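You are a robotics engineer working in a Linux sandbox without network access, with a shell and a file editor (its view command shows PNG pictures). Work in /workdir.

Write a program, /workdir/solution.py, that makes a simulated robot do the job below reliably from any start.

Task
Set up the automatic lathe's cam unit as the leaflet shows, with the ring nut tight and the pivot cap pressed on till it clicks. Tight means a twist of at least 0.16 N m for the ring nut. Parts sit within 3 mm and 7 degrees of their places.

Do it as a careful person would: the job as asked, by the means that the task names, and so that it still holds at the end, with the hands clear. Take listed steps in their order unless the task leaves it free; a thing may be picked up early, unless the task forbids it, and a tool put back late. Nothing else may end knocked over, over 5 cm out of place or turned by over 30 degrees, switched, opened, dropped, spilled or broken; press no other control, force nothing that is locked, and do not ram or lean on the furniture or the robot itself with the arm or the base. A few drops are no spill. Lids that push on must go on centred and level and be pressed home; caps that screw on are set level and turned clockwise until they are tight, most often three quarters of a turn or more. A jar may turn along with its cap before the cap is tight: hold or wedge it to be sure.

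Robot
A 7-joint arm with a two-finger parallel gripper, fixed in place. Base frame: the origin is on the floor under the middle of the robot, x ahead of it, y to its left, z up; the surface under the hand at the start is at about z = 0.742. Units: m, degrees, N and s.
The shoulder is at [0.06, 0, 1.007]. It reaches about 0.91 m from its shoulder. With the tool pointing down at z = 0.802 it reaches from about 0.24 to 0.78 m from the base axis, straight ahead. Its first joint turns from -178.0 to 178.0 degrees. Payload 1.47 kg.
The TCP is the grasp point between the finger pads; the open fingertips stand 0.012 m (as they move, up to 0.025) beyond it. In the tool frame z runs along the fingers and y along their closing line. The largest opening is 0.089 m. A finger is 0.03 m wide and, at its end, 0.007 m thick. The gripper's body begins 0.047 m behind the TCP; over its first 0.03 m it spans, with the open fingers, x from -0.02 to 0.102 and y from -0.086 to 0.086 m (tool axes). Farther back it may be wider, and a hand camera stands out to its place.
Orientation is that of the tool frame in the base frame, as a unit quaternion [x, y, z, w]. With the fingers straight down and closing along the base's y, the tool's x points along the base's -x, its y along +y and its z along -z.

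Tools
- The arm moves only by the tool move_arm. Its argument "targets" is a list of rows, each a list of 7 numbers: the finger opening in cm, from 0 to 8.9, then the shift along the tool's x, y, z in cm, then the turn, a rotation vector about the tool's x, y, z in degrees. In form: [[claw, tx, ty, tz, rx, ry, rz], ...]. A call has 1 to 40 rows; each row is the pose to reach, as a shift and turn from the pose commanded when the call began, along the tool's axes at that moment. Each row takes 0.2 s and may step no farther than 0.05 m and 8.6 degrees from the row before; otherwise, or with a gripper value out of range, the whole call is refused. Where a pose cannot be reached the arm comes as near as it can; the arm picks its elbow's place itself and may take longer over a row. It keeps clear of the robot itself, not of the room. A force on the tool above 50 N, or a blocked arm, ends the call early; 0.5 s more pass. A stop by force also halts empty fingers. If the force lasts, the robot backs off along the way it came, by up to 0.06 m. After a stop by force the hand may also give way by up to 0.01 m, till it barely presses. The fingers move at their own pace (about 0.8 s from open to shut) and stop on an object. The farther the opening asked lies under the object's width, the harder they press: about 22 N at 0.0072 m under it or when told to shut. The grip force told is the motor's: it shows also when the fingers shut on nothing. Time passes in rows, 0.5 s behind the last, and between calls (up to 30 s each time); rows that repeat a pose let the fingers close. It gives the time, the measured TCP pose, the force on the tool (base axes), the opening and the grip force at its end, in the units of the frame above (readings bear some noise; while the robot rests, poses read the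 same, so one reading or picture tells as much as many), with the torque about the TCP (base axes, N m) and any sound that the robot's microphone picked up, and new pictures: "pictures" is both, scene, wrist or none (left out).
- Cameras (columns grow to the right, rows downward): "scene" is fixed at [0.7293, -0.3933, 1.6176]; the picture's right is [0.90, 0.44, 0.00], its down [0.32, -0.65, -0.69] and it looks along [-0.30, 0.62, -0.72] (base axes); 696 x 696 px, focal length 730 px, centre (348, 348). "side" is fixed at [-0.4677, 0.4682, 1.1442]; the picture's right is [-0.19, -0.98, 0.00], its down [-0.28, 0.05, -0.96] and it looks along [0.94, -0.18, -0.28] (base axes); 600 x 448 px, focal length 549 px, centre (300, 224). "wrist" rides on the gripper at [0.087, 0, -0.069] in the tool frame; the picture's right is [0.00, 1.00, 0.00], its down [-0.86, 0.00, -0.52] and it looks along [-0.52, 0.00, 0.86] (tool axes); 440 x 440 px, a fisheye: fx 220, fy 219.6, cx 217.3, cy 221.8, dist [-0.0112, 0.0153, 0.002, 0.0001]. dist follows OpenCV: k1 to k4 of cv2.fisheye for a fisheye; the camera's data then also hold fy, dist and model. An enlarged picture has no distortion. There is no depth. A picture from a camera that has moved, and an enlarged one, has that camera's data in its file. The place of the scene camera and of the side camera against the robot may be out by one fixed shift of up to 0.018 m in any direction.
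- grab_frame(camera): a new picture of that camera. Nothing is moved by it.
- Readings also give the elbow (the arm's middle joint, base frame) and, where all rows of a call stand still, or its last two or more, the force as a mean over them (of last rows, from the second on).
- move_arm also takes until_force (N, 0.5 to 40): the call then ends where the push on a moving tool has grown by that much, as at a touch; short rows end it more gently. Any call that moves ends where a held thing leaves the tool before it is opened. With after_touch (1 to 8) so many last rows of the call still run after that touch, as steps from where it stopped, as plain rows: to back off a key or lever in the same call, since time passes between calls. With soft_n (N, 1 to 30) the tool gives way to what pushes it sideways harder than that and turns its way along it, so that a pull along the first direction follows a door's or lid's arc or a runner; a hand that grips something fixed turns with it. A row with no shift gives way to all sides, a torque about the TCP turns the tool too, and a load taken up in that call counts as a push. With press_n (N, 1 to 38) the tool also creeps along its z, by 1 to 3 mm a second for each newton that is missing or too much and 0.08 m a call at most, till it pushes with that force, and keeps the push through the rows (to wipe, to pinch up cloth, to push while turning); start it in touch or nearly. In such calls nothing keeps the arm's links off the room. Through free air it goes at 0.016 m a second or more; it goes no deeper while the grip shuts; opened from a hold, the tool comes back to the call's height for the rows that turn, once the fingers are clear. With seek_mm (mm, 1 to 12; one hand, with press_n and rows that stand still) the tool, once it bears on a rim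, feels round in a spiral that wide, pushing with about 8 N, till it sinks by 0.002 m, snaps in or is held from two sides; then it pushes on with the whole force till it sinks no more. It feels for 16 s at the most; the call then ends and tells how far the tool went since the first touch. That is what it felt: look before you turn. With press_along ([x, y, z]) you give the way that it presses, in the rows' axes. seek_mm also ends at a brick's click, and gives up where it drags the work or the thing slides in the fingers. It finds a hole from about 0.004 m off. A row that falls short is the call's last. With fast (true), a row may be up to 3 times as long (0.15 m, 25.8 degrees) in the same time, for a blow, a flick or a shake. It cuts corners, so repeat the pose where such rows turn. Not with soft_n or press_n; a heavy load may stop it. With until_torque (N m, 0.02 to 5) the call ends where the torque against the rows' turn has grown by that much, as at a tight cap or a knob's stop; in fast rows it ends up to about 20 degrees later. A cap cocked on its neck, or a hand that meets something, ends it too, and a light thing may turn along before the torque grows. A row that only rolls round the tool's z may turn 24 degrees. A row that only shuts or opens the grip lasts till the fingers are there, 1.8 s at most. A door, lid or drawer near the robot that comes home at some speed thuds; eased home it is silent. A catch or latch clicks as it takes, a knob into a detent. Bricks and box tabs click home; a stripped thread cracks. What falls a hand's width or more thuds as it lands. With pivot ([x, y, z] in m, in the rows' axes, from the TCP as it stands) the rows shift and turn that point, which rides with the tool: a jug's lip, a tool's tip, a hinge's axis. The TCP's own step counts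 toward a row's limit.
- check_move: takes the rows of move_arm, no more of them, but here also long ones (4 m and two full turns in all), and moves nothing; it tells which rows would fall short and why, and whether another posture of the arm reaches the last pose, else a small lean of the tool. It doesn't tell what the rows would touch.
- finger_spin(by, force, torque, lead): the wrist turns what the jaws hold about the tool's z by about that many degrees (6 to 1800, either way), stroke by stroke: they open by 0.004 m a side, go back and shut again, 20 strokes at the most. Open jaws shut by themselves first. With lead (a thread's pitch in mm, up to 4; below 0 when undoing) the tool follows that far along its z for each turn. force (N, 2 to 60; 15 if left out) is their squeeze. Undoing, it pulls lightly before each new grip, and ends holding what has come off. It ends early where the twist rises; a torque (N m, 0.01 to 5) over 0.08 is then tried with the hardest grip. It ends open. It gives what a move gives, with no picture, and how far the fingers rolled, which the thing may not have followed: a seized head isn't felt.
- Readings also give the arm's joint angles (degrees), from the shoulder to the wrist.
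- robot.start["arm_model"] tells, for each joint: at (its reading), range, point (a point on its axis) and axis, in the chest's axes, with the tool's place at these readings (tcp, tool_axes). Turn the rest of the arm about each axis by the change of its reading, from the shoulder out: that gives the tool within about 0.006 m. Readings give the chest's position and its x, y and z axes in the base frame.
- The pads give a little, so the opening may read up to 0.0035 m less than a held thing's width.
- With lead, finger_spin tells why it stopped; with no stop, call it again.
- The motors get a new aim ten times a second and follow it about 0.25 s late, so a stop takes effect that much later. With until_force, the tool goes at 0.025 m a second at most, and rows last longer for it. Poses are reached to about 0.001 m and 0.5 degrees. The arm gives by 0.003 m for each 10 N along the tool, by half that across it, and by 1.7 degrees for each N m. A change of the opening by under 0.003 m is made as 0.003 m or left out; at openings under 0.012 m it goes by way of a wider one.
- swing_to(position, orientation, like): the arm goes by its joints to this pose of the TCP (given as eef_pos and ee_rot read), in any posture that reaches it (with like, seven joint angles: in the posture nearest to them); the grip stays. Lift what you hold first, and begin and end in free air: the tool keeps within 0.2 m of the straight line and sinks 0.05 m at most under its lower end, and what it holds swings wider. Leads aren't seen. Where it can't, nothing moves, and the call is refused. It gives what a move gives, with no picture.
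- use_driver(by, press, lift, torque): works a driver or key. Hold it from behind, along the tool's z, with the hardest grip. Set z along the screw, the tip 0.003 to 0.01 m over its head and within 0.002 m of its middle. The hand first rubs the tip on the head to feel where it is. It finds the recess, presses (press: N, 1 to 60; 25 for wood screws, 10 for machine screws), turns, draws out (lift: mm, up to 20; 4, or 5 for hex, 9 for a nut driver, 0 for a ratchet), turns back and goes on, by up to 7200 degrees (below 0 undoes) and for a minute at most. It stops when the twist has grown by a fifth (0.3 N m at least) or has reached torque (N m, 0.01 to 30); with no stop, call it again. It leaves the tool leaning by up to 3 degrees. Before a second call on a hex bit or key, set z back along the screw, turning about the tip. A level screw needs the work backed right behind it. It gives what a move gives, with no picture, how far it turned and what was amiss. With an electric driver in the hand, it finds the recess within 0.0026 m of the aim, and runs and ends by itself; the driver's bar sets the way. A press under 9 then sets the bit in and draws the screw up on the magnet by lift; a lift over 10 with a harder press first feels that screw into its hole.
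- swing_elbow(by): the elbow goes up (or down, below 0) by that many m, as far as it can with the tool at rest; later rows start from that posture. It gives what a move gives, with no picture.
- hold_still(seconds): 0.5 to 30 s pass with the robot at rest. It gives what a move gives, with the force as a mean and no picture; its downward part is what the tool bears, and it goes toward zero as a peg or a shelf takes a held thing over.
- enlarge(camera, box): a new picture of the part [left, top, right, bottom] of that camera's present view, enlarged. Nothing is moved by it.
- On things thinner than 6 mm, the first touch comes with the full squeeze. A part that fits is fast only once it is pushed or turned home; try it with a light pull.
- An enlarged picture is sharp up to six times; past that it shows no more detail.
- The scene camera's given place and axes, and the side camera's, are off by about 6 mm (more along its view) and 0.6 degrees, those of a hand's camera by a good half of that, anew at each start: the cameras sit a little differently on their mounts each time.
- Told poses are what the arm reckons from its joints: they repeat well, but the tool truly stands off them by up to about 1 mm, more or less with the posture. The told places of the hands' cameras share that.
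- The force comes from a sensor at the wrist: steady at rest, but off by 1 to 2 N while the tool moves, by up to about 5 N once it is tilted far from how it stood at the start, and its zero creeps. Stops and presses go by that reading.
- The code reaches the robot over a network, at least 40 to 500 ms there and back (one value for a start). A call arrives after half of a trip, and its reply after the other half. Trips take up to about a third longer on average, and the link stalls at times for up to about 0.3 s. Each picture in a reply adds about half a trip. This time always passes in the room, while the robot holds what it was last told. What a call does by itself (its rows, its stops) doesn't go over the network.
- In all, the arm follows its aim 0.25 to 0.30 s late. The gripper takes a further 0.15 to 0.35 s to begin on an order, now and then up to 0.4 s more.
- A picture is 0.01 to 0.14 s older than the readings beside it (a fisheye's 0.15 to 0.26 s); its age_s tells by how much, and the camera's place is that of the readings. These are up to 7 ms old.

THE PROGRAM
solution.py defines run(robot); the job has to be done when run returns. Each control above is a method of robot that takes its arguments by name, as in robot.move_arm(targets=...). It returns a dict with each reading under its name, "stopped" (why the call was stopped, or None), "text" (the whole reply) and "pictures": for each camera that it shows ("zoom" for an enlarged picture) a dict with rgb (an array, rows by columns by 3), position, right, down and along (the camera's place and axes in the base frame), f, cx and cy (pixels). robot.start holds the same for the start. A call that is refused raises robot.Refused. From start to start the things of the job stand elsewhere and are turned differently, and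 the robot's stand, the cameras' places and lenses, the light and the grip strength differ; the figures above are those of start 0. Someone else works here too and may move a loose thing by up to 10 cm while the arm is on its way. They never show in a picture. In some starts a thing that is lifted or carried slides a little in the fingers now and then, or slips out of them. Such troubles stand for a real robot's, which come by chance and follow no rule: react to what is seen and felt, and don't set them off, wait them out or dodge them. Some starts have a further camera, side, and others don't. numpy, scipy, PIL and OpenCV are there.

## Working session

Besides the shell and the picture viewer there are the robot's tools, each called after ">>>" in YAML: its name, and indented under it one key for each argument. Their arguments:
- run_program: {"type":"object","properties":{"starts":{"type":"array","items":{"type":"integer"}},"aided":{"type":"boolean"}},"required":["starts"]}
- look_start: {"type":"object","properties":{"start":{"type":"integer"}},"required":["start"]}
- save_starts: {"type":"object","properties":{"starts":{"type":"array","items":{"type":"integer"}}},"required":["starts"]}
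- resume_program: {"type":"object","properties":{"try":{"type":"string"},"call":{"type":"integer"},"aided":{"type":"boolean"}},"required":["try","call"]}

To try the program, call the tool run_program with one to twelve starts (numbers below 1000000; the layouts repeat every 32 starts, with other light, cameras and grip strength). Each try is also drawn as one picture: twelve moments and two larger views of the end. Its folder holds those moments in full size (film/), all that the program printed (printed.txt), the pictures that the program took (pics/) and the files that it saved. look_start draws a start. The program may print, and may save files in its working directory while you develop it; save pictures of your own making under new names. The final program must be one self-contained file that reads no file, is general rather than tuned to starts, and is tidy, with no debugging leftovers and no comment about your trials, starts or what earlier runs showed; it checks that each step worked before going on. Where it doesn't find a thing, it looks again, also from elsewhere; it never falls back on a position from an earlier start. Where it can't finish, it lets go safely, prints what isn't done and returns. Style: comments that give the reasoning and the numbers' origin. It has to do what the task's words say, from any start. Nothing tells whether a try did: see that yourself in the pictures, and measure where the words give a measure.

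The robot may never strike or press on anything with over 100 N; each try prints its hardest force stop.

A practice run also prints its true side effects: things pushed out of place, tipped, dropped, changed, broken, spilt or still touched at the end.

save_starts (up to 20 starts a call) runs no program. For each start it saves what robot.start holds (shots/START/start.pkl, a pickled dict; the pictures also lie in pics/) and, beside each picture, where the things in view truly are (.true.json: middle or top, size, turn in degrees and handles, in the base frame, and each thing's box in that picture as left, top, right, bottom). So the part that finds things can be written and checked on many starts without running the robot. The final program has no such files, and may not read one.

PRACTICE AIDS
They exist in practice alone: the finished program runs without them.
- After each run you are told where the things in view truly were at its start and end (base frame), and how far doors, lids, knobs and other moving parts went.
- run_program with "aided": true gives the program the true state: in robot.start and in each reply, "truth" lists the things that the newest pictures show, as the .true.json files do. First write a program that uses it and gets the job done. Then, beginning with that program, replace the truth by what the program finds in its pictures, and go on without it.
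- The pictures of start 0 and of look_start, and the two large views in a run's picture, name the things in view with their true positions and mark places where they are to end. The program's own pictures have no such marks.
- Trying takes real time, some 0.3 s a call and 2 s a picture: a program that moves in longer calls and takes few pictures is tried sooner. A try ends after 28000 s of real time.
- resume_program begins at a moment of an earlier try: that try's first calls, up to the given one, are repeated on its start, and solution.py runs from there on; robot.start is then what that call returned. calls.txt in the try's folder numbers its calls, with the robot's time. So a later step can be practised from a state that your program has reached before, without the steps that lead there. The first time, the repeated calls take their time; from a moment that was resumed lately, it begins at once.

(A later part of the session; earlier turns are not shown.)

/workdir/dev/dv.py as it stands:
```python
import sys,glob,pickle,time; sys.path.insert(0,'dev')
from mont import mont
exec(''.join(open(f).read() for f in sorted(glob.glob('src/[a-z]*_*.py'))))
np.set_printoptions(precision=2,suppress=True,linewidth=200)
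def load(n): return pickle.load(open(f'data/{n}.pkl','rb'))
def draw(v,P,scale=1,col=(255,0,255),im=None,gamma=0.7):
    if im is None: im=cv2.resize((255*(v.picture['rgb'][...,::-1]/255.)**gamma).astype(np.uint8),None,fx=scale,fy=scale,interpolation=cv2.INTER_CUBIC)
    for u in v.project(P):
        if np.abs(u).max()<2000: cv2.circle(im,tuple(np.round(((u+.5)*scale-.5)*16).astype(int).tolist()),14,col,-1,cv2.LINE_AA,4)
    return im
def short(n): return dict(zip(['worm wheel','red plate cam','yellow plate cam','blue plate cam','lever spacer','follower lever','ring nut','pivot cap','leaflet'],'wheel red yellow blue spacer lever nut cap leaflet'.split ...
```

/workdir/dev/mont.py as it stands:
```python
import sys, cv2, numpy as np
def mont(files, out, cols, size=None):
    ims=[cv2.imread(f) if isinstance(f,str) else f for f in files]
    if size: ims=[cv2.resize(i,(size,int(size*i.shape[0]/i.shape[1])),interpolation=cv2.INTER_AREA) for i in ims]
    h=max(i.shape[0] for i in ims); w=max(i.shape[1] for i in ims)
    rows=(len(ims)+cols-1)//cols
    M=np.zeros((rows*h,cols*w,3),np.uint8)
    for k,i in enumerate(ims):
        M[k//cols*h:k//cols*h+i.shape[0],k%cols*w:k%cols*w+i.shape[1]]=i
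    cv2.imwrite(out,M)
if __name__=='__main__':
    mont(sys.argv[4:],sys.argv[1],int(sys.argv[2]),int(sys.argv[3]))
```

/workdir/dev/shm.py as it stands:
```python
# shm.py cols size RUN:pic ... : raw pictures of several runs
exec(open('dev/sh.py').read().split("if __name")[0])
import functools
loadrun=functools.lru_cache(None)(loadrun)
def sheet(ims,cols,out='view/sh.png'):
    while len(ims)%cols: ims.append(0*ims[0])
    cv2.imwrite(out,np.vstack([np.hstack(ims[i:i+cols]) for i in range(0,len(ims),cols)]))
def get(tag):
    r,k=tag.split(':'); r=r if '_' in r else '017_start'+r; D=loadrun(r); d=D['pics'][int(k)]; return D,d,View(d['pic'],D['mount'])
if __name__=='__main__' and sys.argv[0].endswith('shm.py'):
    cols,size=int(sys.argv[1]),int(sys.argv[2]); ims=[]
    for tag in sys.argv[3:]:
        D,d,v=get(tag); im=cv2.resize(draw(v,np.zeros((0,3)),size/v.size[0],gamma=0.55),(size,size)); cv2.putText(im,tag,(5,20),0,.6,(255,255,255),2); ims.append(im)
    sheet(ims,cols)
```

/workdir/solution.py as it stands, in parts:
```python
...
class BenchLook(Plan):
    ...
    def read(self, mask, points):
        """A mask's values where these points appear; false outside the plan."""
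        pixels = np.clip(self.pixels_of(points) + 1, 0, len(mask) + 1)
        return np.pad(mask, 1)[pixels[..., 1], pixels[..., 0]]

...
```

```bash
cd /workdir && cat dev/wrap.py; cat dev/lg.sh dev/sm.sh; ls; ls src dev
```

```text
# ======== development logging
import pickle, traceback, time as _time
np.set_printoptions(precision=2, suppress=True, linewidth=200)
LOG = open('log.txt', 'w'); PICS = []; G = {}
def log(*a): print(*a, file=LOG, flush=True)
def rel(p): u = G['unit']; return (placed(p[:3], inverse(u.pose)) + (u.pose[2] - u.bench) * UP).round()
class Proxy:
    def __init__(s, robot): s.r = robot; s.start = robot.start; s.Refused = robot.Refused; s.n = 0; s.truth = []; s.lost = None
    def __getattr__(s, name):
        f = getattr(s.r, name)
        def call(**k):
            if 'hook' in G: k = G['hook'](name, k)
            out = f(**k); s.n += 1
            if out.get('truth'):
                s.truth = out['truth']
                if s.lost and name == 'grab_frame':
                    why, nm, at = s.lost
                    c = [t for t in s.truth if t['name'].replace('plate ', '') == nm and not any(np.abs(np.array(t['centre']) - o).max() < .004 for o in G.get('old', []))]
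                    t = min(c, key=lambda t: apart(1000 * np.array(t['centre']), at), default=None)
                    if t: s.lost = None
                    log(why, nm, 'from', rel(at), *(('to', rel(1000 * np.array(t['centre'])), 'tilt', t['tilt']) if t else ('unseen',)), f'#{s.n}')
                elif name == 'grab_frame': G['old'] = [np.array(t['centre']) for t in s.truth if t['name'] == 'follower lever'] + G.get('old', [])[:12]
            for cam, p in (out.get('pictures') or {}).items():
                PICS.append(dict(n=s.n, cam=cam, pic=p, hand=G['arm'].pose, gap=G['arm'].gap, truth=out.get('truth')))
            if 'eef_pos' in out and name not in ('enlarge', 'grab_frame'):
                extra = {a: b for a, b in out.items() if a not in ('eef_pos','ee_rot','wrist_force','ft_torque','finger_gap','finger_force','joint angles','time','text','truth','pictures','elbow','chest position','chest axes','mean force') and b is not None and not a.startswith(('joints', 'stopped in'))}
                if 'stopped' in extra: extra['stopped'] = extra['stopped'].replace('the force on the tool changed by as much as was asked', 'FORCE').split('; the commanded')[0]
                if 'left the tool' in extra.get('stopped', ''): s.lost = 'SLIP', G['part'].name, 1000 * np.array(out['eef_pos']) - 30 * UP
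                kk = {a: b for a, b in k.items() if a not in ('targets', 'position', 'orientation', 'like', 'seconds')}
                if 'targets' in k: kk['rows'] = len(k['targets'])
                log(f'   #{s.n} t{out["time"]:.1f} {name[:5]}', kk, 1000 * np.array(out['eef_pos']), 'F', np.array(out.get('mean force', out['wrist_force'])), 'T', np.array(out['ft_torque']), f'gap {1000*out["finger_gap"]:.1f}/{out["finger_force"]:.0f} q3,7 {out["joint angles"][2]:.0f},{out["joint angles"][6]:.0f}', extra or '')
            return out
        return call
def brief(v):
    if isinstance(v, Part): return v.name
    if isinstance(v, Rod): return ''
    if isinstance(v, Grip): return f'G({v.hand.round(1)},{v.width:.1f})'
    if isinstance(v, Sighting): return f'{v.part.name if v.part else "?"}{rel(v.pose)[:2]}'
    if isinstance(v, (tuple, list, set)): return '(' + ' '.join(brief(x) for x in list(v)[:4]) + ')'
    if isinstance(v, np.ndarray): return str(v) if v.size <= 8 else ''
    if isinstance(v, (float, np.floating)): return f'{v:.2f}'
    if isinstance(v, (int, str, bool, np.integer, np.bool_)) or v is None: return str(v)
    if isinstance(v, BenchLook): return ', '.join(map(brief, v.sightings)) + f' pic{len(PICS)-1}'
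    return ''
def traced(cls, name, enter):
    f = getattr(cls, name)
    def g(self, *a, **k):
        if name == 'do_step': G['part'] = a[0]
        if enter: log('>', name, *map(brief, a[:enter]))
        if name == 'let_go' and a: G['robot'].lost = 'TURNED', G['part'].name, G['arm'].aim[:3]
        try: out = f(self, *a, **k)
        except (Retry, Failure) as e:
            if not hasattr(e, 'told'): log('!', name, repr(e), f'#{G["robot"].n}'); e.told = 1
            raise
        if out is not None or name == 'pose_on_rod': log('<', name, brief(out))
        return out
    setattr(cls, name, g)
for _c, _n, _e in [(Job, 'do_step', 1), (Job, 'put_on', 3), (Job, 'approach', 1), (Job, 'thread', 1), (Job, 'set_down', 1), (Job, 'turn_up', 2), (Job, 'tighten', 2), (Job, 'press_cap', 1), (Job, 'pick', 0), (Job, 'held_now', 0), (Job, 'let_go', 0), (Scout, 'look', 0), (Scout, 'find', 0), (Scout, 'examine', 0), (Scout, 'pose_on_rod', 0)]: traced(_c, _n, _e)
def keep(cls, key):
    init = cls.__init__
    def init2(self, *a): G[key] = self; init(self, *a)
    cls.__init__ = init2
keep(Arm, 'arm'); keep(Unit, 'unit'); keep(Job, 'job')
_model = Part.model
def _model2(self, *a): m = _model(self, *a); m.part = self; return m
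Part.model = _model2
_refine = refine
def refine(view, model, *a):
    out = _refine(view, model, *a)
    if hasattr(model, 'part'):
        PICS[-1].setdefault('fits', []).append(('fit', model.part.name, out, None)); PICS[-1]['fits'].sort(key=lambda f: f[2][1])
        who = [f.name for f in traceback.extract_stack() if f.name in ('pose_on_rod', 'pose_between_fingers')]
        if who: log('  fit', who[0][5:], brief(out), f'pic{len(PICS)-1}')
    return out
_move = Arm.move
def _move2(self, *goals, **k):
    ok = _move(self, *goals, **k); log('     err', compose(inverse(goals[-1]), self.pose), ok); return ok
Arm.move = _move2
_run = run
def run(robot):
    G['robot'] = Proxy(robot); t0 = _time.process_time()
    try: _run(G['robot'])
    except Failure as e: print('FAILURE', e)
    except Exception: print(traceback.format_exc()[-600:]); log(traceback.format_exc())
    u = G.get('unit')
    pickle.dump(dict(pics=PICS, unit=u and u.pose, scale=u and u.scale, mount=G['arm'].mount, bench=u and u.bench), open('out.pkl', 'wb'))
    log('UNIT', u and u.pose, u and u.scale, 'cpu', round(_time.process_time() - t0))
#!/bin/bash
# lg.sh RUN_DIR_PATTERN from to : compact log between call numbers
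f=$(ls -d runs/$1 | head -1)/log.txt
awk -v a=${2:-0} -v b=${3:-99999} '/^   #/{n=substr($1,2)+0} n>=a && n<=b' $f | sed -E "s/ +/ /g; s/'//g; s/\[ /\[/g; s/ \]/\]/g; s/until_force/uf/; s/rows: /r/" | cut -c1-${4:-260}
#!/bin/bash
# sm.sh RUNPATTERN regex : matching log lines
for d in $(ls -dv runs/$1); do echo "== $d"; grep -E "$2" $d/log.txt | sed -E "s/ +/ /g; s/'//g; s/\[ /\[/g; s/ \]/\]/g; s/until_force/uf/; s/rows: /r/; s/< fit_in_hand \(\[[^]]*\]/IH/" | cut -c1-${3:-300}; done
data
dev
log.txt
old
pics
runs
shots
solution.py
src
start0
view
dev:
ba.py
collect.py
dimba.py
dims.py
drops.py
dv.py
ed.py
exp1.py
exp2.py
ih.py
kin.py
lg.sh
lib0.py
mk.py
mont.py
raw.py
sh.py
shm.py
sl.py
sm.sh
t1.py
t2.py
t3.py
t4.py
tune.py
vis0.py
wrap.py

src:
a_head.py
b_view.py
c2_parts.py
c3_unit.py
d_bench.py
e_arm.py
f_scout.py
g_job.py
```

```bash
cd /workdir && cat src/*.py dev/wrap.py > solution.py && python -c "import ast;ast.parse(open('solution.py').read())" && cp -r src old/src2 && ls runs | tail -5
```

```text
017_start2
017_start4
017_start5
017_start7
017_start9
```

>>> run_program:
  starts: [0,2]
  aided: true

```text
start 0: the program ran to its end; ended at 877 s after 400 calls; force stops 0; side effects: none; picture: runs/018_start0/film.png
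truly, at the start (base frame, m): worm wheel middle [0.551, 0.414, 0.75], turned 55.0 degrees; red plate cam middle [0.262, 0.526, 0.749], turned 115.0 degrees; yellow plate cam middle [0.368, 0.655, 0.749], turned -22.0 degrees; blue plate cam middle [0.331, 0.276, 0.749], turned 8.0 degrees; lever spacer middle [0.259, 0.257, 0.75], turned -43.0 degrees; follower lever middle [0.411, 0.207, 0.749], turned 77.0 degrees; follower lever middle [0.593, 0.123, 0.749], turned 12.0 degrees; follower lever middle [0.784, 0.131, 0.749], turned -10.0 degrees; ring nut middle [0.644, 0.189, 0.749], turned -42.0 degrees; pivot cap middle [0.49, 0.193, 0.75], turned 155.0 degrees
truly, at the end (base frame, m): worm wheel middle [0.539, 0.298, 0.769], turned -42.0 degrees; red plate cam middle [0.536, 0.306, 0.784], turned -41.0 degrees; yellow plate cam middle [0.543, 0.302, 0.799], turned -41.0 degrees; blue plate cam middle [0.539, 0.3, 0.814], turned -41.0 degrees; lever spacer middle [0.557, 0.242, 0.769], turned -150.0 degrees; follower lever middle [0.551, 0.248, 0.784], turned -41.0 degrees; follower lever middle [0.551, 0.248, 0.799], turned -42.0 degrees; follower lever middle [0.551, 0.248, 0.814], turned -41.0 degrees; ring nut middle [0.539, 0.298, 0.83], turned 58.0 degrees; pivot cap middle [0.557, 0.242, 0.831], turned 164.0 degrees; leaflet middle [0.703, 0.507, 0.873], turned -34.0 degrees

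start 2: the program ran to its end; ended at 761 s after 377 calls; force stops 0; side effects: none; picture: runs/018_start2/film.png
truly, at the start (base frame, m): worm wheel middle [0.287, 0.522, 0.749], turned 34.0 degrees; red plate cam middle [0.395, 0.315, 0.749], turned 93.0 degrees; yellow plate cam middle [0.315, 0.623, 0.749], turned -26.0 degrees; blue plate cam middle [0.161, 0.631, 0.749], turned -167.0 degrees; lever spacer middle [0.442, 0.235, 0.749], turned 55.0 degrees; follower lever middle [0.509, 0.278, 0.749], turned -17.0 degrees; follower lever middle [0.78, 0.26, 0.749], turned 25.0 degrees; follower lever middle [0.703, 0.36, 0.749], turned 159.0 degrees; ring nut middle [0.373, 0.509, 0.749], turned -124.0 degrees; pivot cap middle [0.613, 0.212, 0.75], turned -124.0 degrees
truly, at the end (base frame, m): worm wheel middle [0.459, 0.486, 0.769], turned -40.0 degrees; red plate cam middle [0.455, 0.494, 0.785], turned -39.0 degrees; yellow plate cam middle [0.463, 0.49, 0.8], turned -39.0 degrees; blue plate cam middle [0.459, 0.488, 0.815], turned -39.0 degrees; lever spacer middle [0.479, 0.43, 0.769], turned -19.0 degrees; follower lever middle [0.473, 0.435, 0.785], turned -39.0 degrees; follower lever middle [0.473, 0.435, 0.815], turned -39.0 degrees; follower lever middle [0.473, 0.434, 0.8], turned -39.0 degrees; ring nut middle [0.458, 0.486, 0.831], turned -162.0 degrees; pivot cap middle [0.479, 0.43, 0.833], turned -95.0 degrees; leaflet middle [0.544, 0.666, 0.869], turned -28.0 degrees
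```

```bash
cd /workdir && cat runs/018_start0/printed.txt runs/018_start2/printed.txt; dev/sm.sh '018_start0' '^[<>!]|SLIP|UNIT|fit on_rod' 200 | head -150
```

```text
== runs/018_start0
< look blue cam[-139. -155.], lever spacer[-183. -217.], red cam[-363. -5.] pic7
< look blue cam[-139. -155.], pivot cap[33. -111.], worm wheel[-67. 93.], follower lever[-37. -152.] pic8
< look pivot cap[33. -111.], follower lever[156. -96.], follower lever[-35. -154.], ring nut[151. -11.] pic9
< look follower lever[294. 37.] pic10
> do_step worm wheel
> put_on worm wheel None
< look worm wheel[-67. 96.], ring nut[152. -13.] pic11
< examine ([550.43 413.8 740.94 54.86 -0.07 0.01] 0.72 worm wheel)
< find (worm wheel[-67. 96.] [550.43 413.8 740.94 54.86 -0.07 0.01])
> approach G([550.4 413.8 775.2 84.9 0. 0.],30.8)
< pick [-0.35 -0.21 -34.42 -30.39 0. 0.]
< held_now [-0.28 -0.08 -34.42 -30.38 0. 0.]
> thread worm wheel
< thread True
< put_on True
 fit on_rod ([538.96 297.54 760.56 318.08 0.08 -0.13] 0.66) pic16
< pose_on_rod [538.96 297.54 760.56 318.08 0.08 -0.13]
> do_step red cam
> put_on red cam None
< look red cam[-363. -6.] pic17
< examine ([262.82 534.44 740.94 114.71 0.01 0.08] 0.98 red cam)
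< find (red cam[-363. -6.] [262.82 534.44 740.94 114.71 0.01 0.08])
> approach G([262.8 534.5 772.3 124.7 0. 0.],30.8)
< pick [-0.26 -0.33 -31.4 -10.33 0. 0.]
< held_now [-0.17 -0.06 -31.4 -10.25 0. 0.]
> thread red cam
< thread True
< put_on True
 fit on_rod ([538.69 297.99 777. 318.49 0.24 0.22] 0.96) pic22
< pose_on_rod [538.69 297.99 777. 318.49 0.24 0.22]
> do_step yellow cam
> put_on yellow cam None
< look blue cam[-140. -155.], pivot cap[33. -111.], follower lever[-35. -154.], ring nut[152. -10.] pic23
< look pivot cap[33. -111.], follower lever[154. -98.], follower lever[-35. -155.], ring nut[150. -10.] pic24
< look blue cam[-139. -155.], pivot cap[34. -111.], follower lever[-37. -152.] pic25
< look pivot cap[33. -110.], follower lever[156. -96.], follower lever[-36. -153.], ring nut[150. -11.] pic26
< look follower lever[288. 34.], ring nut[151. -13.] pic27
< look blue cam[-138. -156.], lever spacer[-182. -217.] pic28
< look yellow cam[-363. 149.] pic29
< look yellow cam[-363. 148.] pic30
< examine ([365.33 649.33 740.97 337.91 0.02 -0.01] 1.00 yellow cam)
< find (yellow cam[-363. 148.] [365.33 649.33 740.97 337.91 0.02 -0.01])
> approach G([367.1 653.6 774.6 427.9 -10. 0.],30.8)
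> set_down
< look yellow cam[-115. 22.], ring nut[154. -13.] pic32
< put_on False
> put_on yellow cam None
< look yellow cam[-114. 22.], ?[154. -13.] pic33
< examine ([467.87 390.37 740.97 316.42 0.02 -0.02] 0.98 yellow cam)
< find (yellow cam[-114. 22.] [467.87 390.37 740.97 316.42 0.02 -0.02])
> approach G([467.9 390.4 772.4 406.4 0. 0.],30.8)
< pick [-0.57 -0.15 -31.62 -90. 0. 0.]
< held_now [-0.36 -0.16 -31.62 -89.98 0. 0.]
> thread yellow cam
< thread True
< put_on True
 fit on_rod ([538.83 297.82 791.26 318.72 -0.12 0.05] 0.96) pic38
< pose_on_rod [538.83 297.82 791.26 318.72 -0.12 0.05]
> do_step blue cam
> put_on blue cam None
< look blue cam[-139. -156.], pivot cap[32. -111.], lever spacer[-182. -217.], follower lever[-36. -152.] pic39
< examine ([331.78 273.82 740.93 7.91 -0.05 0.09] 0.96 blue cam)
< find (blue cam[-139. -156.] [331.78 273.82 740.93 7.91 -0.05 0.09])
> approach G([331.8 273.8 772.3 67.9 0. 0.],30.8)
< pick [0.61 -0.31 -31.84 -60.07 0. 0.]
< held_now [0.77 -0.28 -31.84 -60.29 0. 0.]
> thread blue cam
< thread True
< put_on True
 fit on_rod ([538.82 297.93 806.72 318.82 0.08 0.15] 0.97) pic44
< pose_on_rod [538.82 297.93 806.72 318.82 0.08 0.15]
> do_step ring nut
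> put_on ring nut None
< look follower lever[158. -94.], ring nut[151. -12.] pic45
< examine ([644.46 189.56 740.94 -3.23 0. 0.] 0.96 ring nut)
< find (ring nut[151. -12.] [644.46 189.56 740.94 -3.23 0. 0.])
> approach G([647.4 186.8 769.4 316.8 0. 0.],30.0)
< pick [-3.54 0.11 -28.25 40.1 0. 0.]
< held_now [-3.79 -0.16 -28.25 40.1 0. 0.]
> thread ring nut
< thread True
< put_on True
> tighten [538.74 298.03 821.47 318.57 0. 0.] 832.47
 fit on_rod ([538.5 297.57 821.9 317.65 0.25 0.65] 0.90) pic50
< pose_on_rod [538.5 297.57 821.9 317.65 0.25 0.65]
> do_step lever spacer
> put_on lever spacer None
< look lever spacer[-183. -217.], follower lever[-37. -153.] pic51
< examine ([258.69 256.45 740.95 4.77 0. 0.01] 0.91 lever spacer)
< find (lever spacer[-183. -217.] [258.69 256.45 740.95 4.77 0. 0.01])
> approach G([258.7 256.4 771.8 54.8 0. 0.],19.4)
< pick [0.35 -0.3 -30.62 -50. 0. 0.]
< held_now [0.11 0.28 -30.62 -50. 0. 0.]
> thread lever spacer
< thread True
< put_on True
 fit on_rod ([556.45 241.8 759.01 319.3 0.63 -2.23] 0.63) pic56
< pose_on_rod [556.45 241.8 759.01 319.3 0.63 -2.23]
> do_step follower lever
> put_on follower lever None
< look pivot cap[33. -112.], follower lever[-36. -153.] pic57
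< examine ([412.25 214.48 740.94 77.14 -0.05 0.02] 0.95 follower lever)
< find (follower lever[-36. -153.] [412.25 214.48 740.94 77.14 -0.05 0.02])
> approach G([412.3 214.5 769.3 77.1 0. 0.],19.5)
< pick [-0.56 -0.49 -27.75 -0.02 0. 0.]
< held_now [-0.22 -0.31 -27.75 -0.19 0. 0.]
> thread follower lever
< thread True
< put_on True
 fit on_rod ([556.89 242.42 776.15 318.41 -0.44 0.2] 0.84) pic62
< pose_on_rod [556.89 242.42 776.15 318.41 -0.44 0.2]
> do_step follower lever
> put_on follower lever None
< look pivot cap[34. -111.], follower lever[156. -95.] pic63
< examine ([599.61 124.39 740.95 12.12 -0.04 0.02] 0.92 follower lever)
< find (follower lever[156. -95.] [599.61 124.39 740.95 12.12 -0.04 0.02])
> approach G([599.6 124.4 769.3 12.1 0. 0.],19.5)
< pick [0.13 0.07 -29.14 0.1 0. 0.]
< held_now [-0.06 0. -29.14 0.25 0. 0.]
> thread follower lever
< thread True
< put_on True
 fit on_rod ([556.97 242.39 791.49 318.1 -0.21 1.96] 0.90) pic68
< pose_on_rod [556.97 242.39 791.49 318.1 -0.21 1.96]
> do_step follower lever
> put_on follower lever None
< look follower lever[295. 37.] pic69
< examine ([791.97 129.29 740.95 349.66 -0.01 -0.01] 0.89 follower lever)
< find (follower lever[295. 37.] [791.97 129.29 740.95 349.66 -0.01 -0.01])
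> approach G([794.2 129.7 776.3 369.7 -15. 0.],19.5)
> set_down
< look follower lever[286. -81.] pic71
< put_on False
> put_on follower lever None
< look follower lever[286. -81.] pic72
< examine ([706.73 45.76 740.95 345.05 -0.03 0.01] 0.87 follower lever)
< find (follower lever[286. -81.] [706.73 45.76 740.95 345.05 -0.03 0.01])
> approach G([706.7 45.8 769.3 345.1 0. 0.],19.5)
< pick [0.17 -0.32 -28.45 0.29 0. 0.]
< held_now [-0.34 0.1 -28.45 0.42 0. 0.]
> thread follower lever
< thread True
< put_on True
 fit on_rod ([557.23 242.09 806. 318.56 -0.27 1.57] 0.93) pic77
< pose_on_rod [557.23 242.09 806. 318.56 -0.27 1.57]
> do_step pivot cap
> put_on pivot cap None
< look pivot cap[32. -111.] pic78
< examine ([490. 192.97 740.95 -0.57 -0. 0.01] 1.00 pivot cap)
```

```bash
cd /workdir && cat dev/sh.py | head -40; dev/sm.sh '018_start2' 'examine|SLIP|UNIT|fit on_rod' 200; python dev/sh.py 018_start0 3 440 12 16 56 12r 16r 56r
```

```text
# sh.py RUNPATTERN cols size pic numbers... : pictures with the fitted wires
exec(open('dev/dv.py').read())
def loadrun(p): return pickle.load(open(sorted(glob.glob(f'runs/{p}'))[0]+'/out.pkl','rb'))
PARTS={p.name:p for p in (WHEEL,RED,YELLOW,BLUE,NUT,SPACER,LEVER,CAP)}
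if __name__=='__main__':
    D=loadrun(sys.argv[1]); cols,size=int(sys.argv[2]),int(sys.argv[3]); ims=[]
    for k in sys.argv[4:]:
        d=D['pics'][int(k.rstrip('r'))]; v=View(d['pic'],D['mount']); sc=size/v.size[0]
        im=draw(v,np.zeros((0,3)),sc,gamma=0.55)
        if not k.endswith('r'):
          for (name,pn,out,args),col in zip(d.get('fits',[])[::-1],[(255,0,255),(0,255,255)]):
            if out is not None: draw(v,placed(PARTS[pn].model(D['scale'])(v,out[0])[:,:3],out[0],D['scale']),sc,col,im)
        cv2.putText(im,k,(5,20),0,.6,(255,255,255),2); ims.append(cv2.resize(im,(size,size)))
    while len(ims)%cols: ims.append(0*ims[0])
    cv2.imwrite('view/sh.png',np.vstack([np.hstack(ims[i:i+cols]) for i in range(0,len(ims),cols)]))
== runs/018_start2
< examine ([287.47 521.5 740.66 33.59 0.01 0.02] 0.75 worm wheel)
 fit on_rod ([458.87 485.83 759.55 320.25 -0.27 -0.31] 0.73) pic16
< examine ([398.92 321.72 740.67 92.27 0.09 0.15] 0.94 red cam)
 fit on_rod ([458.74 485.67 777.26 320.63 0.29 0.21] 0.90) pic22
< examine ([312.19 617.4 740.66 334.13 0.02 -0.01] 0.97 yellow cam)
 fit on_rod ([458.57 485.97 791.95 320.52 -0.16 -0.12] 0.94) pic28
< examine ([160.23 632.13 740.67 192.39 -0.04 0.04] 0.95 blue cam)
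 fit on_rod ([458.64 485.91 807.73 320.56 -0.12 -0.17] 0.92) pic34
< examine ([373.38 508.84 740.67 0.8 0.01 -0.02] 0.99 ring nut)
 fit on_rod ([458.85 485.62 823.1 317.9 0.11 0.44] 0.91) pic40
< examine ([442.05 234.93 740.67 4.26 -0.01 0.01] 0.98 lever spacer)
 fit on_rod ([479.12 428.7 758.67 322.16 0.28 -2.12] 0.67) pic46
< examine ([516.11 276.01 740.66 342.44 -0.02 0.] 0.93 follower lever)
 fit on_rod ([479.78 429.72 776.42 320.5 -0.32 0.45] 0.84) pic52
< examine ([696.07 362.92 740.66 158.65 -0. 0.02] 0.83 follower lever)
< examine ([363.6 349.2 740.66 176.08 0.01 -0.] 0.93 follower lever)
 fit on_rod ([479.57 429.79 791.54 320.85 0.02 0.15] 0.93) pic61
< examine ([787.49 262.54 740.67 25.44 -0.01 0.] 0.91 follower lever)
< examine ([643.35 341.79 740.66 35.24 -0.06 0.01] 0.86 follower lever)
 fit on_rod ([479.52 429.26 807.13 320.44 0.04 -0.] 0.86) pic70
< examine ([613.07 212.13 740.67 0.54 -0.01 0.03] 0.96 pivot cap)
 fit on_rod ([479.02 429.58 823.22 320.97 0.21 -0.75] 0.98) pic76
UNIT [458.64 485.79 756.46 320.52 0. 0.] 1.0322078450878092 cpu 24
```

View /workdir/view/sh.png

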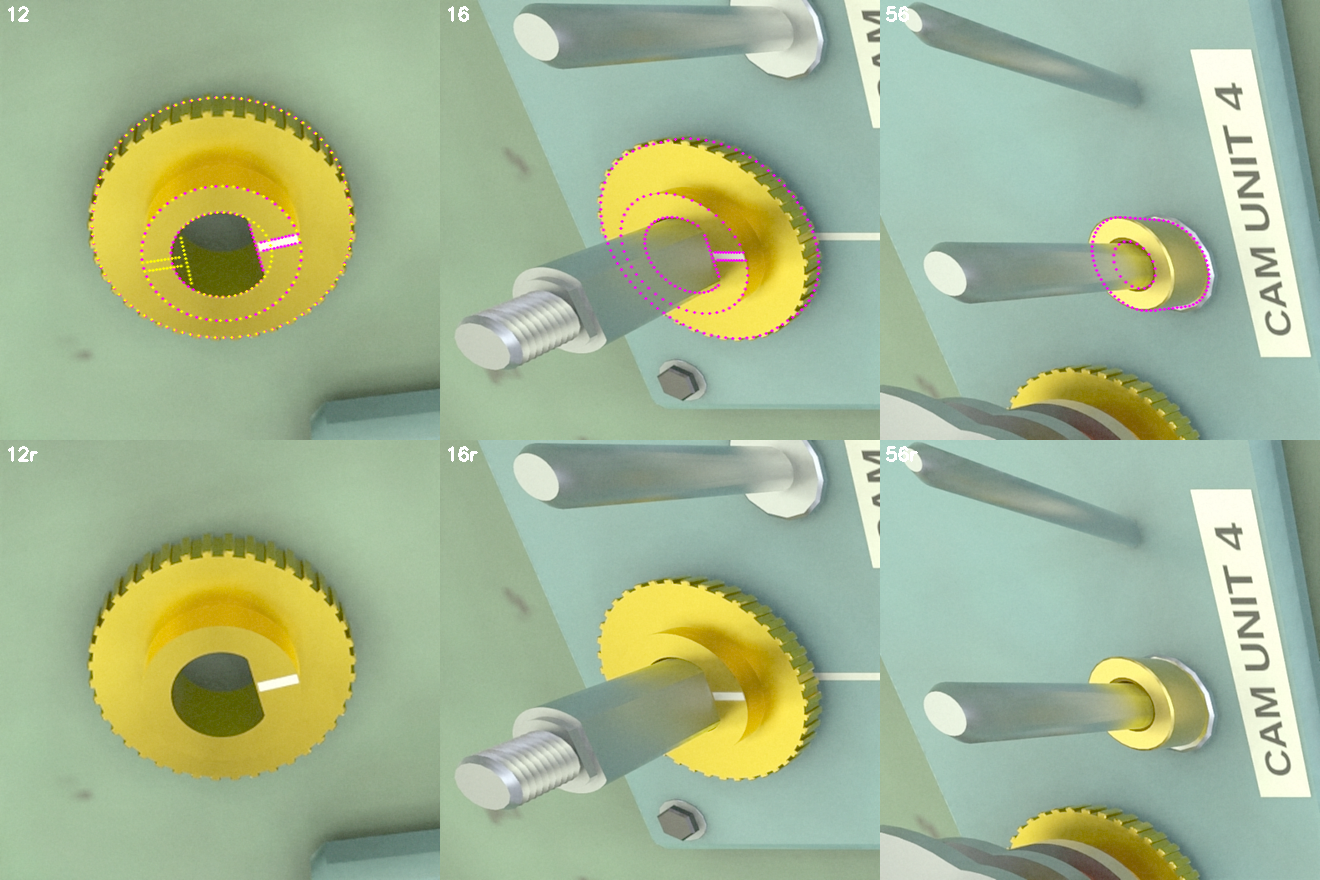

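```bash
cd /workdir && cat dev/dv.py | head -30; cat dev/ed.py; cat dev/tune.py | head -50
```

```text
import sys,glob,pickle,time; sys.path.insert(0,'dev')
from mont import mont
exec(''.join(open(f).read() for f in sorted(glob.glob('src/[a-z]*_*.py'))))
np.set_printoptions(precision=2,suppress=True,linewidth=200)
def load(n): return pickle.load(open(f'data/{n}.pkl','rb'))
def draw(v,P,scale=1,col=(255,0,255),im=None,gamma=0.7):
    if im is None: im=cv2.resize((255*(v.picture['rgb'][...,::-1]/255.)**gamma).astype(np.uint8),None,fx=scale,fy=scale,interpolation=cv2.INTER_CUBIC)
    for u in v.project(P):
        if np.abs(u).max()<2000: cv2.circle(im,tuple(np.round(((u+.5)*scale-.5)*16).astype(int).tolist()),14,col,-1,cv2.LINE_AA,4)
    return im
def short(n): return dict(zip(['worm wheel','red plate cam','yellow plate cam','blue plate cam','lever spacer','follower lever','ring nut','pivot cap','leaflet'],'wheel red yellow blue spacer lever nut cap leaflet'.split()))[n]
def sub(path,*pairs):
    s=open(path).read()
    for a,b in zip(pairs[::2],pairs[1::2]):
        assert s.count(a)==1,(path,s.count(a),a)
        s=s.replace(a,b)
    open(path,'w').write(s)
exec(open('dev/shm.py').read())
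F=pickle.load(open('data/fits.pkl','rb'))
def flat(o): return o['kind']=='fit_on_bench' and o['t']['tilt']==0 and abs(1000*o['t']['centre'][2]-o['bench']-8.5)<3 and o['share']>.55
def prep(part,n=36):
    S=[o for o in F if o['part']==part.name and flat(o)]; S=S[::max(1,len(S)//n)|1]; out=[]
    for o in S:
        v=View(o['pic'],o['mount']); p,sh=refine(v,part.model(o['scale']),make_pose(o['pose'][:3],o['pose'][3]),o['scale'],LYING); out.append((v,p,o['scale'],sh))
    for o in F:
        if o['part']==part.name and o['kind']=='drop' and o['t']['tilt'] in(90,180):
            v=View(o['pic'],o['mount']); p,sh=max(fit_resting(v,part,o['pose'],o['scale'],10),key=lambda f:f[1])
            if sh>.6: out.append((v,p,o['scale'],sh))
    return out
def score(part,S):
    tot=[]
    for v,p,s,_ in S:
        w=part.model(s)(v,p); k=v.pixels_per_mm(p); e=find_edges(v,w,p,s,max(1.5,.7*k))
        r=lambda x:edge_errors(v,w,p+[x[0],x[1],x[3],x[2],0,0],s,e)/k
        r0=r(np.zeros(4)); J=np.column_stack([(r(.01*d)-r0)/.01 for d in np.eye(4)]); x=np.zeros(4)
        for _ in range(5):
            W=1/(1+((r0+J@x)/.15)**2); x=-np.linalg.solve(J.T@(W[:,None]*J)+np.diag([.01,.01,.01,.3]),J.T@(W*r0))
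        tot.append(np.mean((e[2]>.02)/(1+((r0+J@x)/.15)**2)))
    return np.mean(tot)
def mk(name,q):
    P=PARTS[name]; a=(P.hold,P.rests,P.round)
    if P is NUT: return Part(name,[lathe((q['r']-q['c0'],q['z0']),(q['r'],q['z0']+q['c0']),(q['r'],q['h']-q['c']),(q['r']-q['c'],q['h'])),drum(q['rc'],0,3,.5)],arc(q['zb']*UP,q['rb'],20,sign=-1),np.vstack([arc(q['zu']*UP,q['ru'],20),arc(q['zb0']*UP,q['rb0'],20,sign=1)]),*a)
    if P is SPACER: return Part(name,[drum(q['r'],0,q['h'],q['c'])],arc(q['zb']*UP,q['rb'],20,sign=-1),arc((q['h']-q['zb'])*UP,q['rb'],20,sign=1),*a)
    if P is CAP: return Part(name,[lathe((q['r']-q['c'],0),(q['r'],q['c']),(q['r'],q['z1']),(q['rt'],q['h']))],arc(q['h']*UP,q['rt'],12),arc(0*UP,q['rb'],20,sign=1),*a)
    if P is WHEEL: return Part(name,[drum(q['rh'],7,q['h']),drum(q['r'],q['z0'],q['z1'],.0)],np.vstack([arc(q['h']*UP,q['rh'],48),keyed_top(q['h'])[48:]]),keyed_bore(0),*a)
    if P is YELLOW:
        pcs=[p*[1,1,(q['z1']-q['z0'])/5]+q['z0']*UP for p in P.pieces[1:]]
        return Part(name,[drum(q['rh'],5,q['h'])]+pcs,np.vstack([arc(q['h']*UP,q['rh'],48),keyed_top(q['h'])[48:]]),keyed_bore(0),*a)
    if P is LEVER:
        z=(q['z0'],q['z1'])
        return Part(name,[drum(q['r'],0,15.0,q['c']),drum(q['rr'],q['rz0'],q['rz1'],0.5,x=q['rx']),block((-46,0),(-q['wa'],q['wa']),z),block((0,q['xf']),(-q['wf']+.05,q['wf']-.05),z),*(block((29,q['xe']),(q['wi']*sd,q['wf']*sd),z) for sd in(1,-1))],np.vstack([arc(q['zb']*UP,q['rb'],16,sign=-1),arc([q['rx'],0,7.1],2.75,10)]),arc(1.*UP,q['rb'],16,sign=1),*a)
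Q={'ring nut':dict(r=14.8,c=.6,c0=.6,z0=3,h=15,rc=9.1,zb=14,rb=5.85,zu=0,ru=9,zb0=1,rb0=5.85),'lever spacer':dict(r=9.7,h=16.6,c=.6,zb=15.6,rb=4.85),
'pivot cap':dict(r=8.8,c=.4,z1=14.8,rt=5.6,h=17.5,rb=4.85),'worm wheel':dict(rh=15.3,h=16.6,r=25.3,z0=.5,z1=7.3),'yellow cam':dict(rh=15.3,h=15,z0=0,z1=5),
'follower lever':dict(r=9.7,c=.6,rr=7.9,rz0=.3,rz1=5.9,rx=-50,wa=5.5,wf=6.9,wi=3.25,xf=30.2,xe=43.5,z0=.5,z1=5.1,zb=14,rb=4.85)}
if sys.argv[0].endswith('tune.py'):
 for name in [n for n in Q if any(a in n for a in sys.argv[1:])]:
    q=Q[name]; S=prep(PARTS[name]); best=b0=score(mk(name,q),S)
    for step in (.4,.2,.2,.1,.1,.05):
        for k in q:
            for d in (step,-step):
                while (sc:=score(mk(name,{**q,k:q[k]+d}),S))>best+2e-4: best=sc; q[k]+=d
    print(name,len(S),np.percentile([s[3] for s in S],[0,10,50]),round(b0,3),round(best,3),{k:round(x,2) for k,x in q.items()},flush=True)
```

>>> run_program:
  starts: [1,3,8,12,13,14]
  aided: true

```text
start 1: the program ran to its end; ended at 946 s after 453 calls; force stops 0; side effects: none; picture: runs/019_start1/film.png
truly, at the start (base frame, m): worm wheel middle [0.297, 0.602, 0.746], turned -32.0 degrees; red plate cam middle [0.197, 0.718, 0.745], turned 94.0 degrees; yellow plate cam middle [0.206, 0.515, 0.745], turned 52.0 degrees; blue plate cam middle [0.251, 0.365, 0.745], turned 94.0 degrees; lever spacer middle [0.516, 0.293, 0.746], turned -83.0 degrees; follower lever middle [0.674, 0.32, 0.745], turned -171.0 degrees; follower lever middle [0.384, 0.332, 0.745], turned 153.0 degrees; follower lever middle [0.601, 0.449, 0.745], turned -39.0 degrees; ring nut middle [0.462, 0.166, 0.745], turned 17.0 degrees; pivot cap middle [0.649, 0.204, 0.746], turned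 -99.0 degrees; leaflet middle [0.741, 0.56, 0.874], turned -35.0 degrees
truly, at the end (base frame, m): worm wheel middle [0.459, 0.463, 0.765], turned -46.0 degrees; red plate cam middle [0.457, 0.471, 0.782], turned -46.0 degrees; yellow plate cam middle [0.464, 0.467, 0.797], turned -46.0 degrees; blue plate cam middle [0.46, 0.465, 0.813], turned -46.0 degrees; lever spacer middle [0.473, 0.403, 0.765], turned 151.0 degrees; follower lever middle [0.467, 0.409, 0.813], turned -47.0 degrees; follower lever middle [0.468, 0.409, 0.782], turned -46.0 degrees; follower lever middle [0.468, 0.409, 0.797], turned -47.0 degrees; ring nut middle [0.459, 0.463, 0.829], turned 84.0 degrees; pivot cap middle [0.473, 0.403, 0.83], turned -75.0 degrees; leaflet middle [0.741, 0.56, 0.874], turned -35.0 degrees
follower lever: it is not in the fingers; trying again

start 3: the program ran to its end; ended at 888 s after 457 calls; force stops 0; side effects: none; picture: runs/019_start3/film.png
truly, at the start (base frame, m): worm wheel middle [0.594, 0.528, 0.757], turned -145.0 degrees; red plate cam middle [0.405, 0.617, 0.756], turned -124.0 degrees; yellow plate cam middle [0.195, 0.696, 0.756], turned -107.0 degrees; blue plate cam middle [0.21, 0.478, 0.756], turned -26.0 degrees; lever spacer middle [0.659, 0.293, 0.757], turned 54.0 degrees; follower lever middle [0.723, 0.427, 0.756], turned -39.0 degrees; follower lever middle [0.508, 0.315, 0.756], turned -84.0 degrees; follower lever middle [0.655, 0.366, 0.756], turned -118.0 degrees; ring nut middle [0.612, 0.444, 0.756], turned -12.0 degrees; pivot cap middle [0.382, 0.383, 0.757], turned -136.0 degrees
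truly, at the end (base frame, m): worm wheel middle [0.462, 0.533, 0.776], turned -43.0 degrees; red plate cam middle [0.459, 0.541, 0.793], turned -42.0 degrees; yellow plate cam middle [0.467, 0.537, 0.808], turned -46.0 degrees; blue plate cam middle [0.462, 0.535, 0.824], turned -43.0 degrees; lever spacer middle [0.479, 0.475, 0.776], turned -38.0 degrees; follower lever middle [0.473, 0.48, 0.824], turned -43.0 degrees; follower lever middle [0.473, 0.48, 0.793], turned -43.0 degrees; follower lever middle [0.473, 0.48, 0.808], turned -43.0 degrees; ring nut middle [0.462, 0.533, 0.84], turned -102.0 degrees; pivot cap middle [0.479, 0.475, 0.841], turned -141.0 degrees; leaflet middle [0.717, 0.632, 0.873], turned -44.0 degrees
worm wheel: it is not in the fingers; trying again
yellow cam: it is not in the fingers; trying again
lever spacer: it is not in the fingers; trying again

start 8: the program ran to its end; ended at 1217 s after 472 calls; force stops 0; side effects: none; picture: runs/019_start8/film.png
truly, at the start (base frame, m): worm wheel middle [0.638, 0.412, 0.757], turned 16.0 degrees; red plate cam middle [0.698, 0.27, 0.756], turned 110.0 degrees; yellow plate cam middle [0.54, 0.114, 0.756], turned 23.0 degrees; blue plate cam middle [0.458, 0.443, 0.756], turned 97.0 degrees; lever spacer middle [0.785, 0.155, 0.757], turned -157.0 degrees; follower lever middle [0.566, -0.048, 0.756], turned -27.0 degrees; follower lever middle [0.75, 0.015, 0.756], turned 106.0 degrees; follower lever middle [0.707, -0.159, 0.756], turned 125.0 degrees; ring nut middle [0.725, 0.192, 0.756], turned 80.0 degrees; pivot cap middle [0.484, -0.085, 0.758], turned 55.0 degrees
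truly, at the end (base frame, m): worm wheel middle [0.643, 0.187, 0.776], turned -84.0 degrees; red plate cam middle [0.647, 0.195, 0.792], turned -84.0 degrees; yellow plate cam middle [0.65, 0.188, 0.807], turned -84.0 degrees; blue plate cam middle [0.645, 0.188, 0.822], turned -84.0 degrees; lever spacer middle [0.619, 0.134, 0.776], turned 56.0 degrees; follower lever middle [0.618, 0.141, 0.792], turned -84.0 degrees; follower lever middle [0.618, 0.141, 0.822], turned -84.0 degrees; follower lever middle [0.618, 0.141, 0.807], turned -84.0 degrees; ring nut middle [0.643, 0.187, 0.838], turned -88.0 degrees; pivot cap middle [0.619, 0.134, 0.839], turned 80.0 degrees; leaflet middle [0.924, 0.188, 0.887], turned -85.0 degrees
blue cam: it is no longer where it was; trying again
ring nut: it doesn't come tight; trying again
follower lever: it is not in the fingers; trying again

start 12: the program ran to its end; ended at 1161 s after 639 calls; force stops 0; side effects: none; picture: runs/019_start12/film.png
truly, at the start (base frame, m): worm wheel middle [0.383, 0.573, 0.747], turned -4.0 degrees; red plate cam middle [0.285, 0.343, 0.746], turned -89.0 degrees; yellow plate cam middle [0.242, 0.679, 0.746], turned -31.0 degrees; blue plate cam middle [0.254, 0.44, 0.746], turned -7.0 degrees; lever spacer middle [0.463, 0.34, 0.747], turned -72.0 degrees; follower lever middle [0.484, 0.144, 0.746], turned 141.0 degrees; follower lever middle [0.53, 0.22, 0.746], turned 97.0 degrees; follower lever middle [0.39, 0.237, 0.746], turned 0.0 degrees; ring nut middle [0.053, 0.542, 0.746], turned 130.0 degrees; pivot cap middle [0.522, 0.339, 0.748], turned 101.0 degrees; leaflet middle [0.646, 0.614, 0.879], turned -49.0 degrees
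truly, at the end (base frame, m): worm wheel middle [0.567, 0.389, 0.747], turned 105.0 degrees; red plate cam middle [0.285, 0.343, 0.746], turned -89.0 degrees; yellow plate cam middle [0.242, 0.679, 0.746], turned -31.0 degrees; blue plate cam middle [0.254, 0.44, 0.746], turned -7.0 degrees; lever spacer middle [0.463, 0.34, 0.747], turned -72.0 degrees; follower lever middle [0.484, 0.144, 0.746], turned 141.0 degrees; follower lever middle [0.53, 0.22, 0.746], turned 97.0 degrees; follower lever middle [0.39, 0.237, 0.746], turned 0.0 degrees; ring nut middle [0.053, 0.542, 0.746], turned 130.0 degrees; pivot cap middle [0.522, 0.339, 0.748], turned 101.0 degrees; leaflet middle [0.646, 0.614, 0.879], turned -49.0 degrees
worm wheel: it is not in the fingers; trying again
worm wheel: the way to it is blocked; trying again
worm wheel: the way to it is blocked; trying again
worm wheel: the way to it is blocked; trying again
worm wheel: the way to it is blocked; trying again
worm wheel: the way is blocked; trying again
worm wheel: it is not in the fingers; trying again
worm wheel: the way is blocked; trying again
worm wheel: it couldn't be turned up; trying again
worm wheel: the way to it is blocked; trying again
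worm wheel: the way to it is blocked; trying again
worm wheel: the way to it is blocked; trying again
worm wheel: the way to it is blocked; trying again
worm wheel: the way to it is blocked; trying again
worm wheel: the way to it is blocked; trying again
worm wheel: the way to it is blocked; trying again
FAILURE the worm wheel won't go on

start 13: the program ran to its end; ended at 815 s after 352 calls; force stops 0; side effects: none; picture: runs/019_start13/film.png
truly, at the start (base frame, m): worm wheel middle [0.372, 0.563, 0.746], turned -2.0 degrees; red plate cam middle [0.248, 0.518, 0.745], turned 86.0 degrees; yellow plate cam middle [0.213, 0.407, 0.745], turned 109.0 degrees; blue plate cam middle [0.111, 0.605, 0.745], turned 2.0 degrees; lever spacer middle [0.395, 0.271, 0.746], turned -8.0 degrees; follower lever middle [0.404, 0.329, 0.745], turned -47.0 degrees; follower lever middle [0.496, 0.14, 0.745], turned 131.0 degrees; follower lever middle [0.587, 0.327, 0.745], turned -116.0 degrees; ring nut middle [0.286, 0.707, 0.745], turned 17.0 degrees; pivot cap middle [0.513, 0.197, 0.746], turned 7.0 degrees; leaflet middle [0.574, 0.695, 0.864], turned -27.0 degrees
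truly, at the end (base frame, m): worm wheel middle [0.425, 0.475, 0.765], turned -43.0 degrees; red plate cam middle [0.423, 0.483, 0.78], turned -43.0 degrees; yellow plate cam middle [0.43, 0.48, 0.795], turned -43.0 degrees; blue plate cam middle [0.426, 0.477, 0.81], turned -43.0 degrees; lever spacer middle [0.442, 0.419, 0.765], turned -96.0 degrees; follower lever middle [0.437, 0.424, 0.78], turned -43.0 degrees; follower lever middle [0.436, 0.424, 0.81], turned -43.0 degrees; follower lever middle [0.436, 0.424, 0.795], turned -43.0 degrees; ring nut middle [0.425, 0.475, 0.826], turned 57.0 degrees; pivot cap middle [0.442, 0.419, 0.827], turned 26.0 degrees; leaflet middle [0.574, 0.695, 0.864], turned -27.0 degrees

start 14: the program ran to its end; ended at 1180 s after 533 calls; force stops 0; side effects: none; picture: runs/019_start14/film.png
truly, at the start (base frame, m): worm wheel middle [0.134, 0.391, 0.757], turned 105.0 degrees; red plate cam middle [0.264, 0.349, 0.756], turned 135.0 degrees; yellow plate cam middle [0.125, 0.792, 0.756], turned -57.0 degrees; blue plate cam middle [0.09, 0.552, 0.756], turned 149.0 degrees; lever spacer middle [0.286, 0.59, 0.757], turned 42.0 degrees; follower lever middle [0.264, 0.248, 0.756], turned 141.0 degrees; follower lever middle [0.628, 0.406, 0.756], turned -19.0 degrees; follower lever middle [0.491, 0.305, 0.756], turned 11.0 degrees; ring nut middle [0.357, 0.185, 0.756], turned -34.0 degrees; pivot cap middle [0.471, 0.448, 0.758], turned 128.0 degrees
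truly, at the end (base frame, m): worm wheel middle [0.322, 0.475, 0.777], turned -41.0 degrees; red plate cam middle [0.32, 0.482, 0.793], turned -41.0 degrees; yellow plate cam middle [0.327, 0.478, 0.808], turned -41.0 degrees; blue plate cam middle [0.323, 0.476, 0.823], turned -42.0 degrees; lever spacer middle [0.341, 0.418, 0.777], turned -145.0 degrees; follower lever middle [0.335, 0.422, 0.793], turned -41.0 degrees; follower lever middle [0.335, 0.423, 0.823], turned -41.0 degrees; follower lever middle [0.335, 0.422, 0.808], turned -41.0 degrees; ring nut middle [0.322, 0.474, 0.839], turned -65.0 degrees; pivot cap middle [0.341, 0.417, 0.841], turned 137.0 degrees; leaflet middle [0.459, 0.713, 0.875], turned -29.0 degrees
worm wheel: it is no longer where it was; trying again
yellow cam: it is not in the fingers; trying again
blue cam: it is not in the fingers; trying again
lever spacer: it is not in the fingers; trying again
lever spacer: it is not in the fingers; trying again
follower lever: it is not in the fingers; trying again
```

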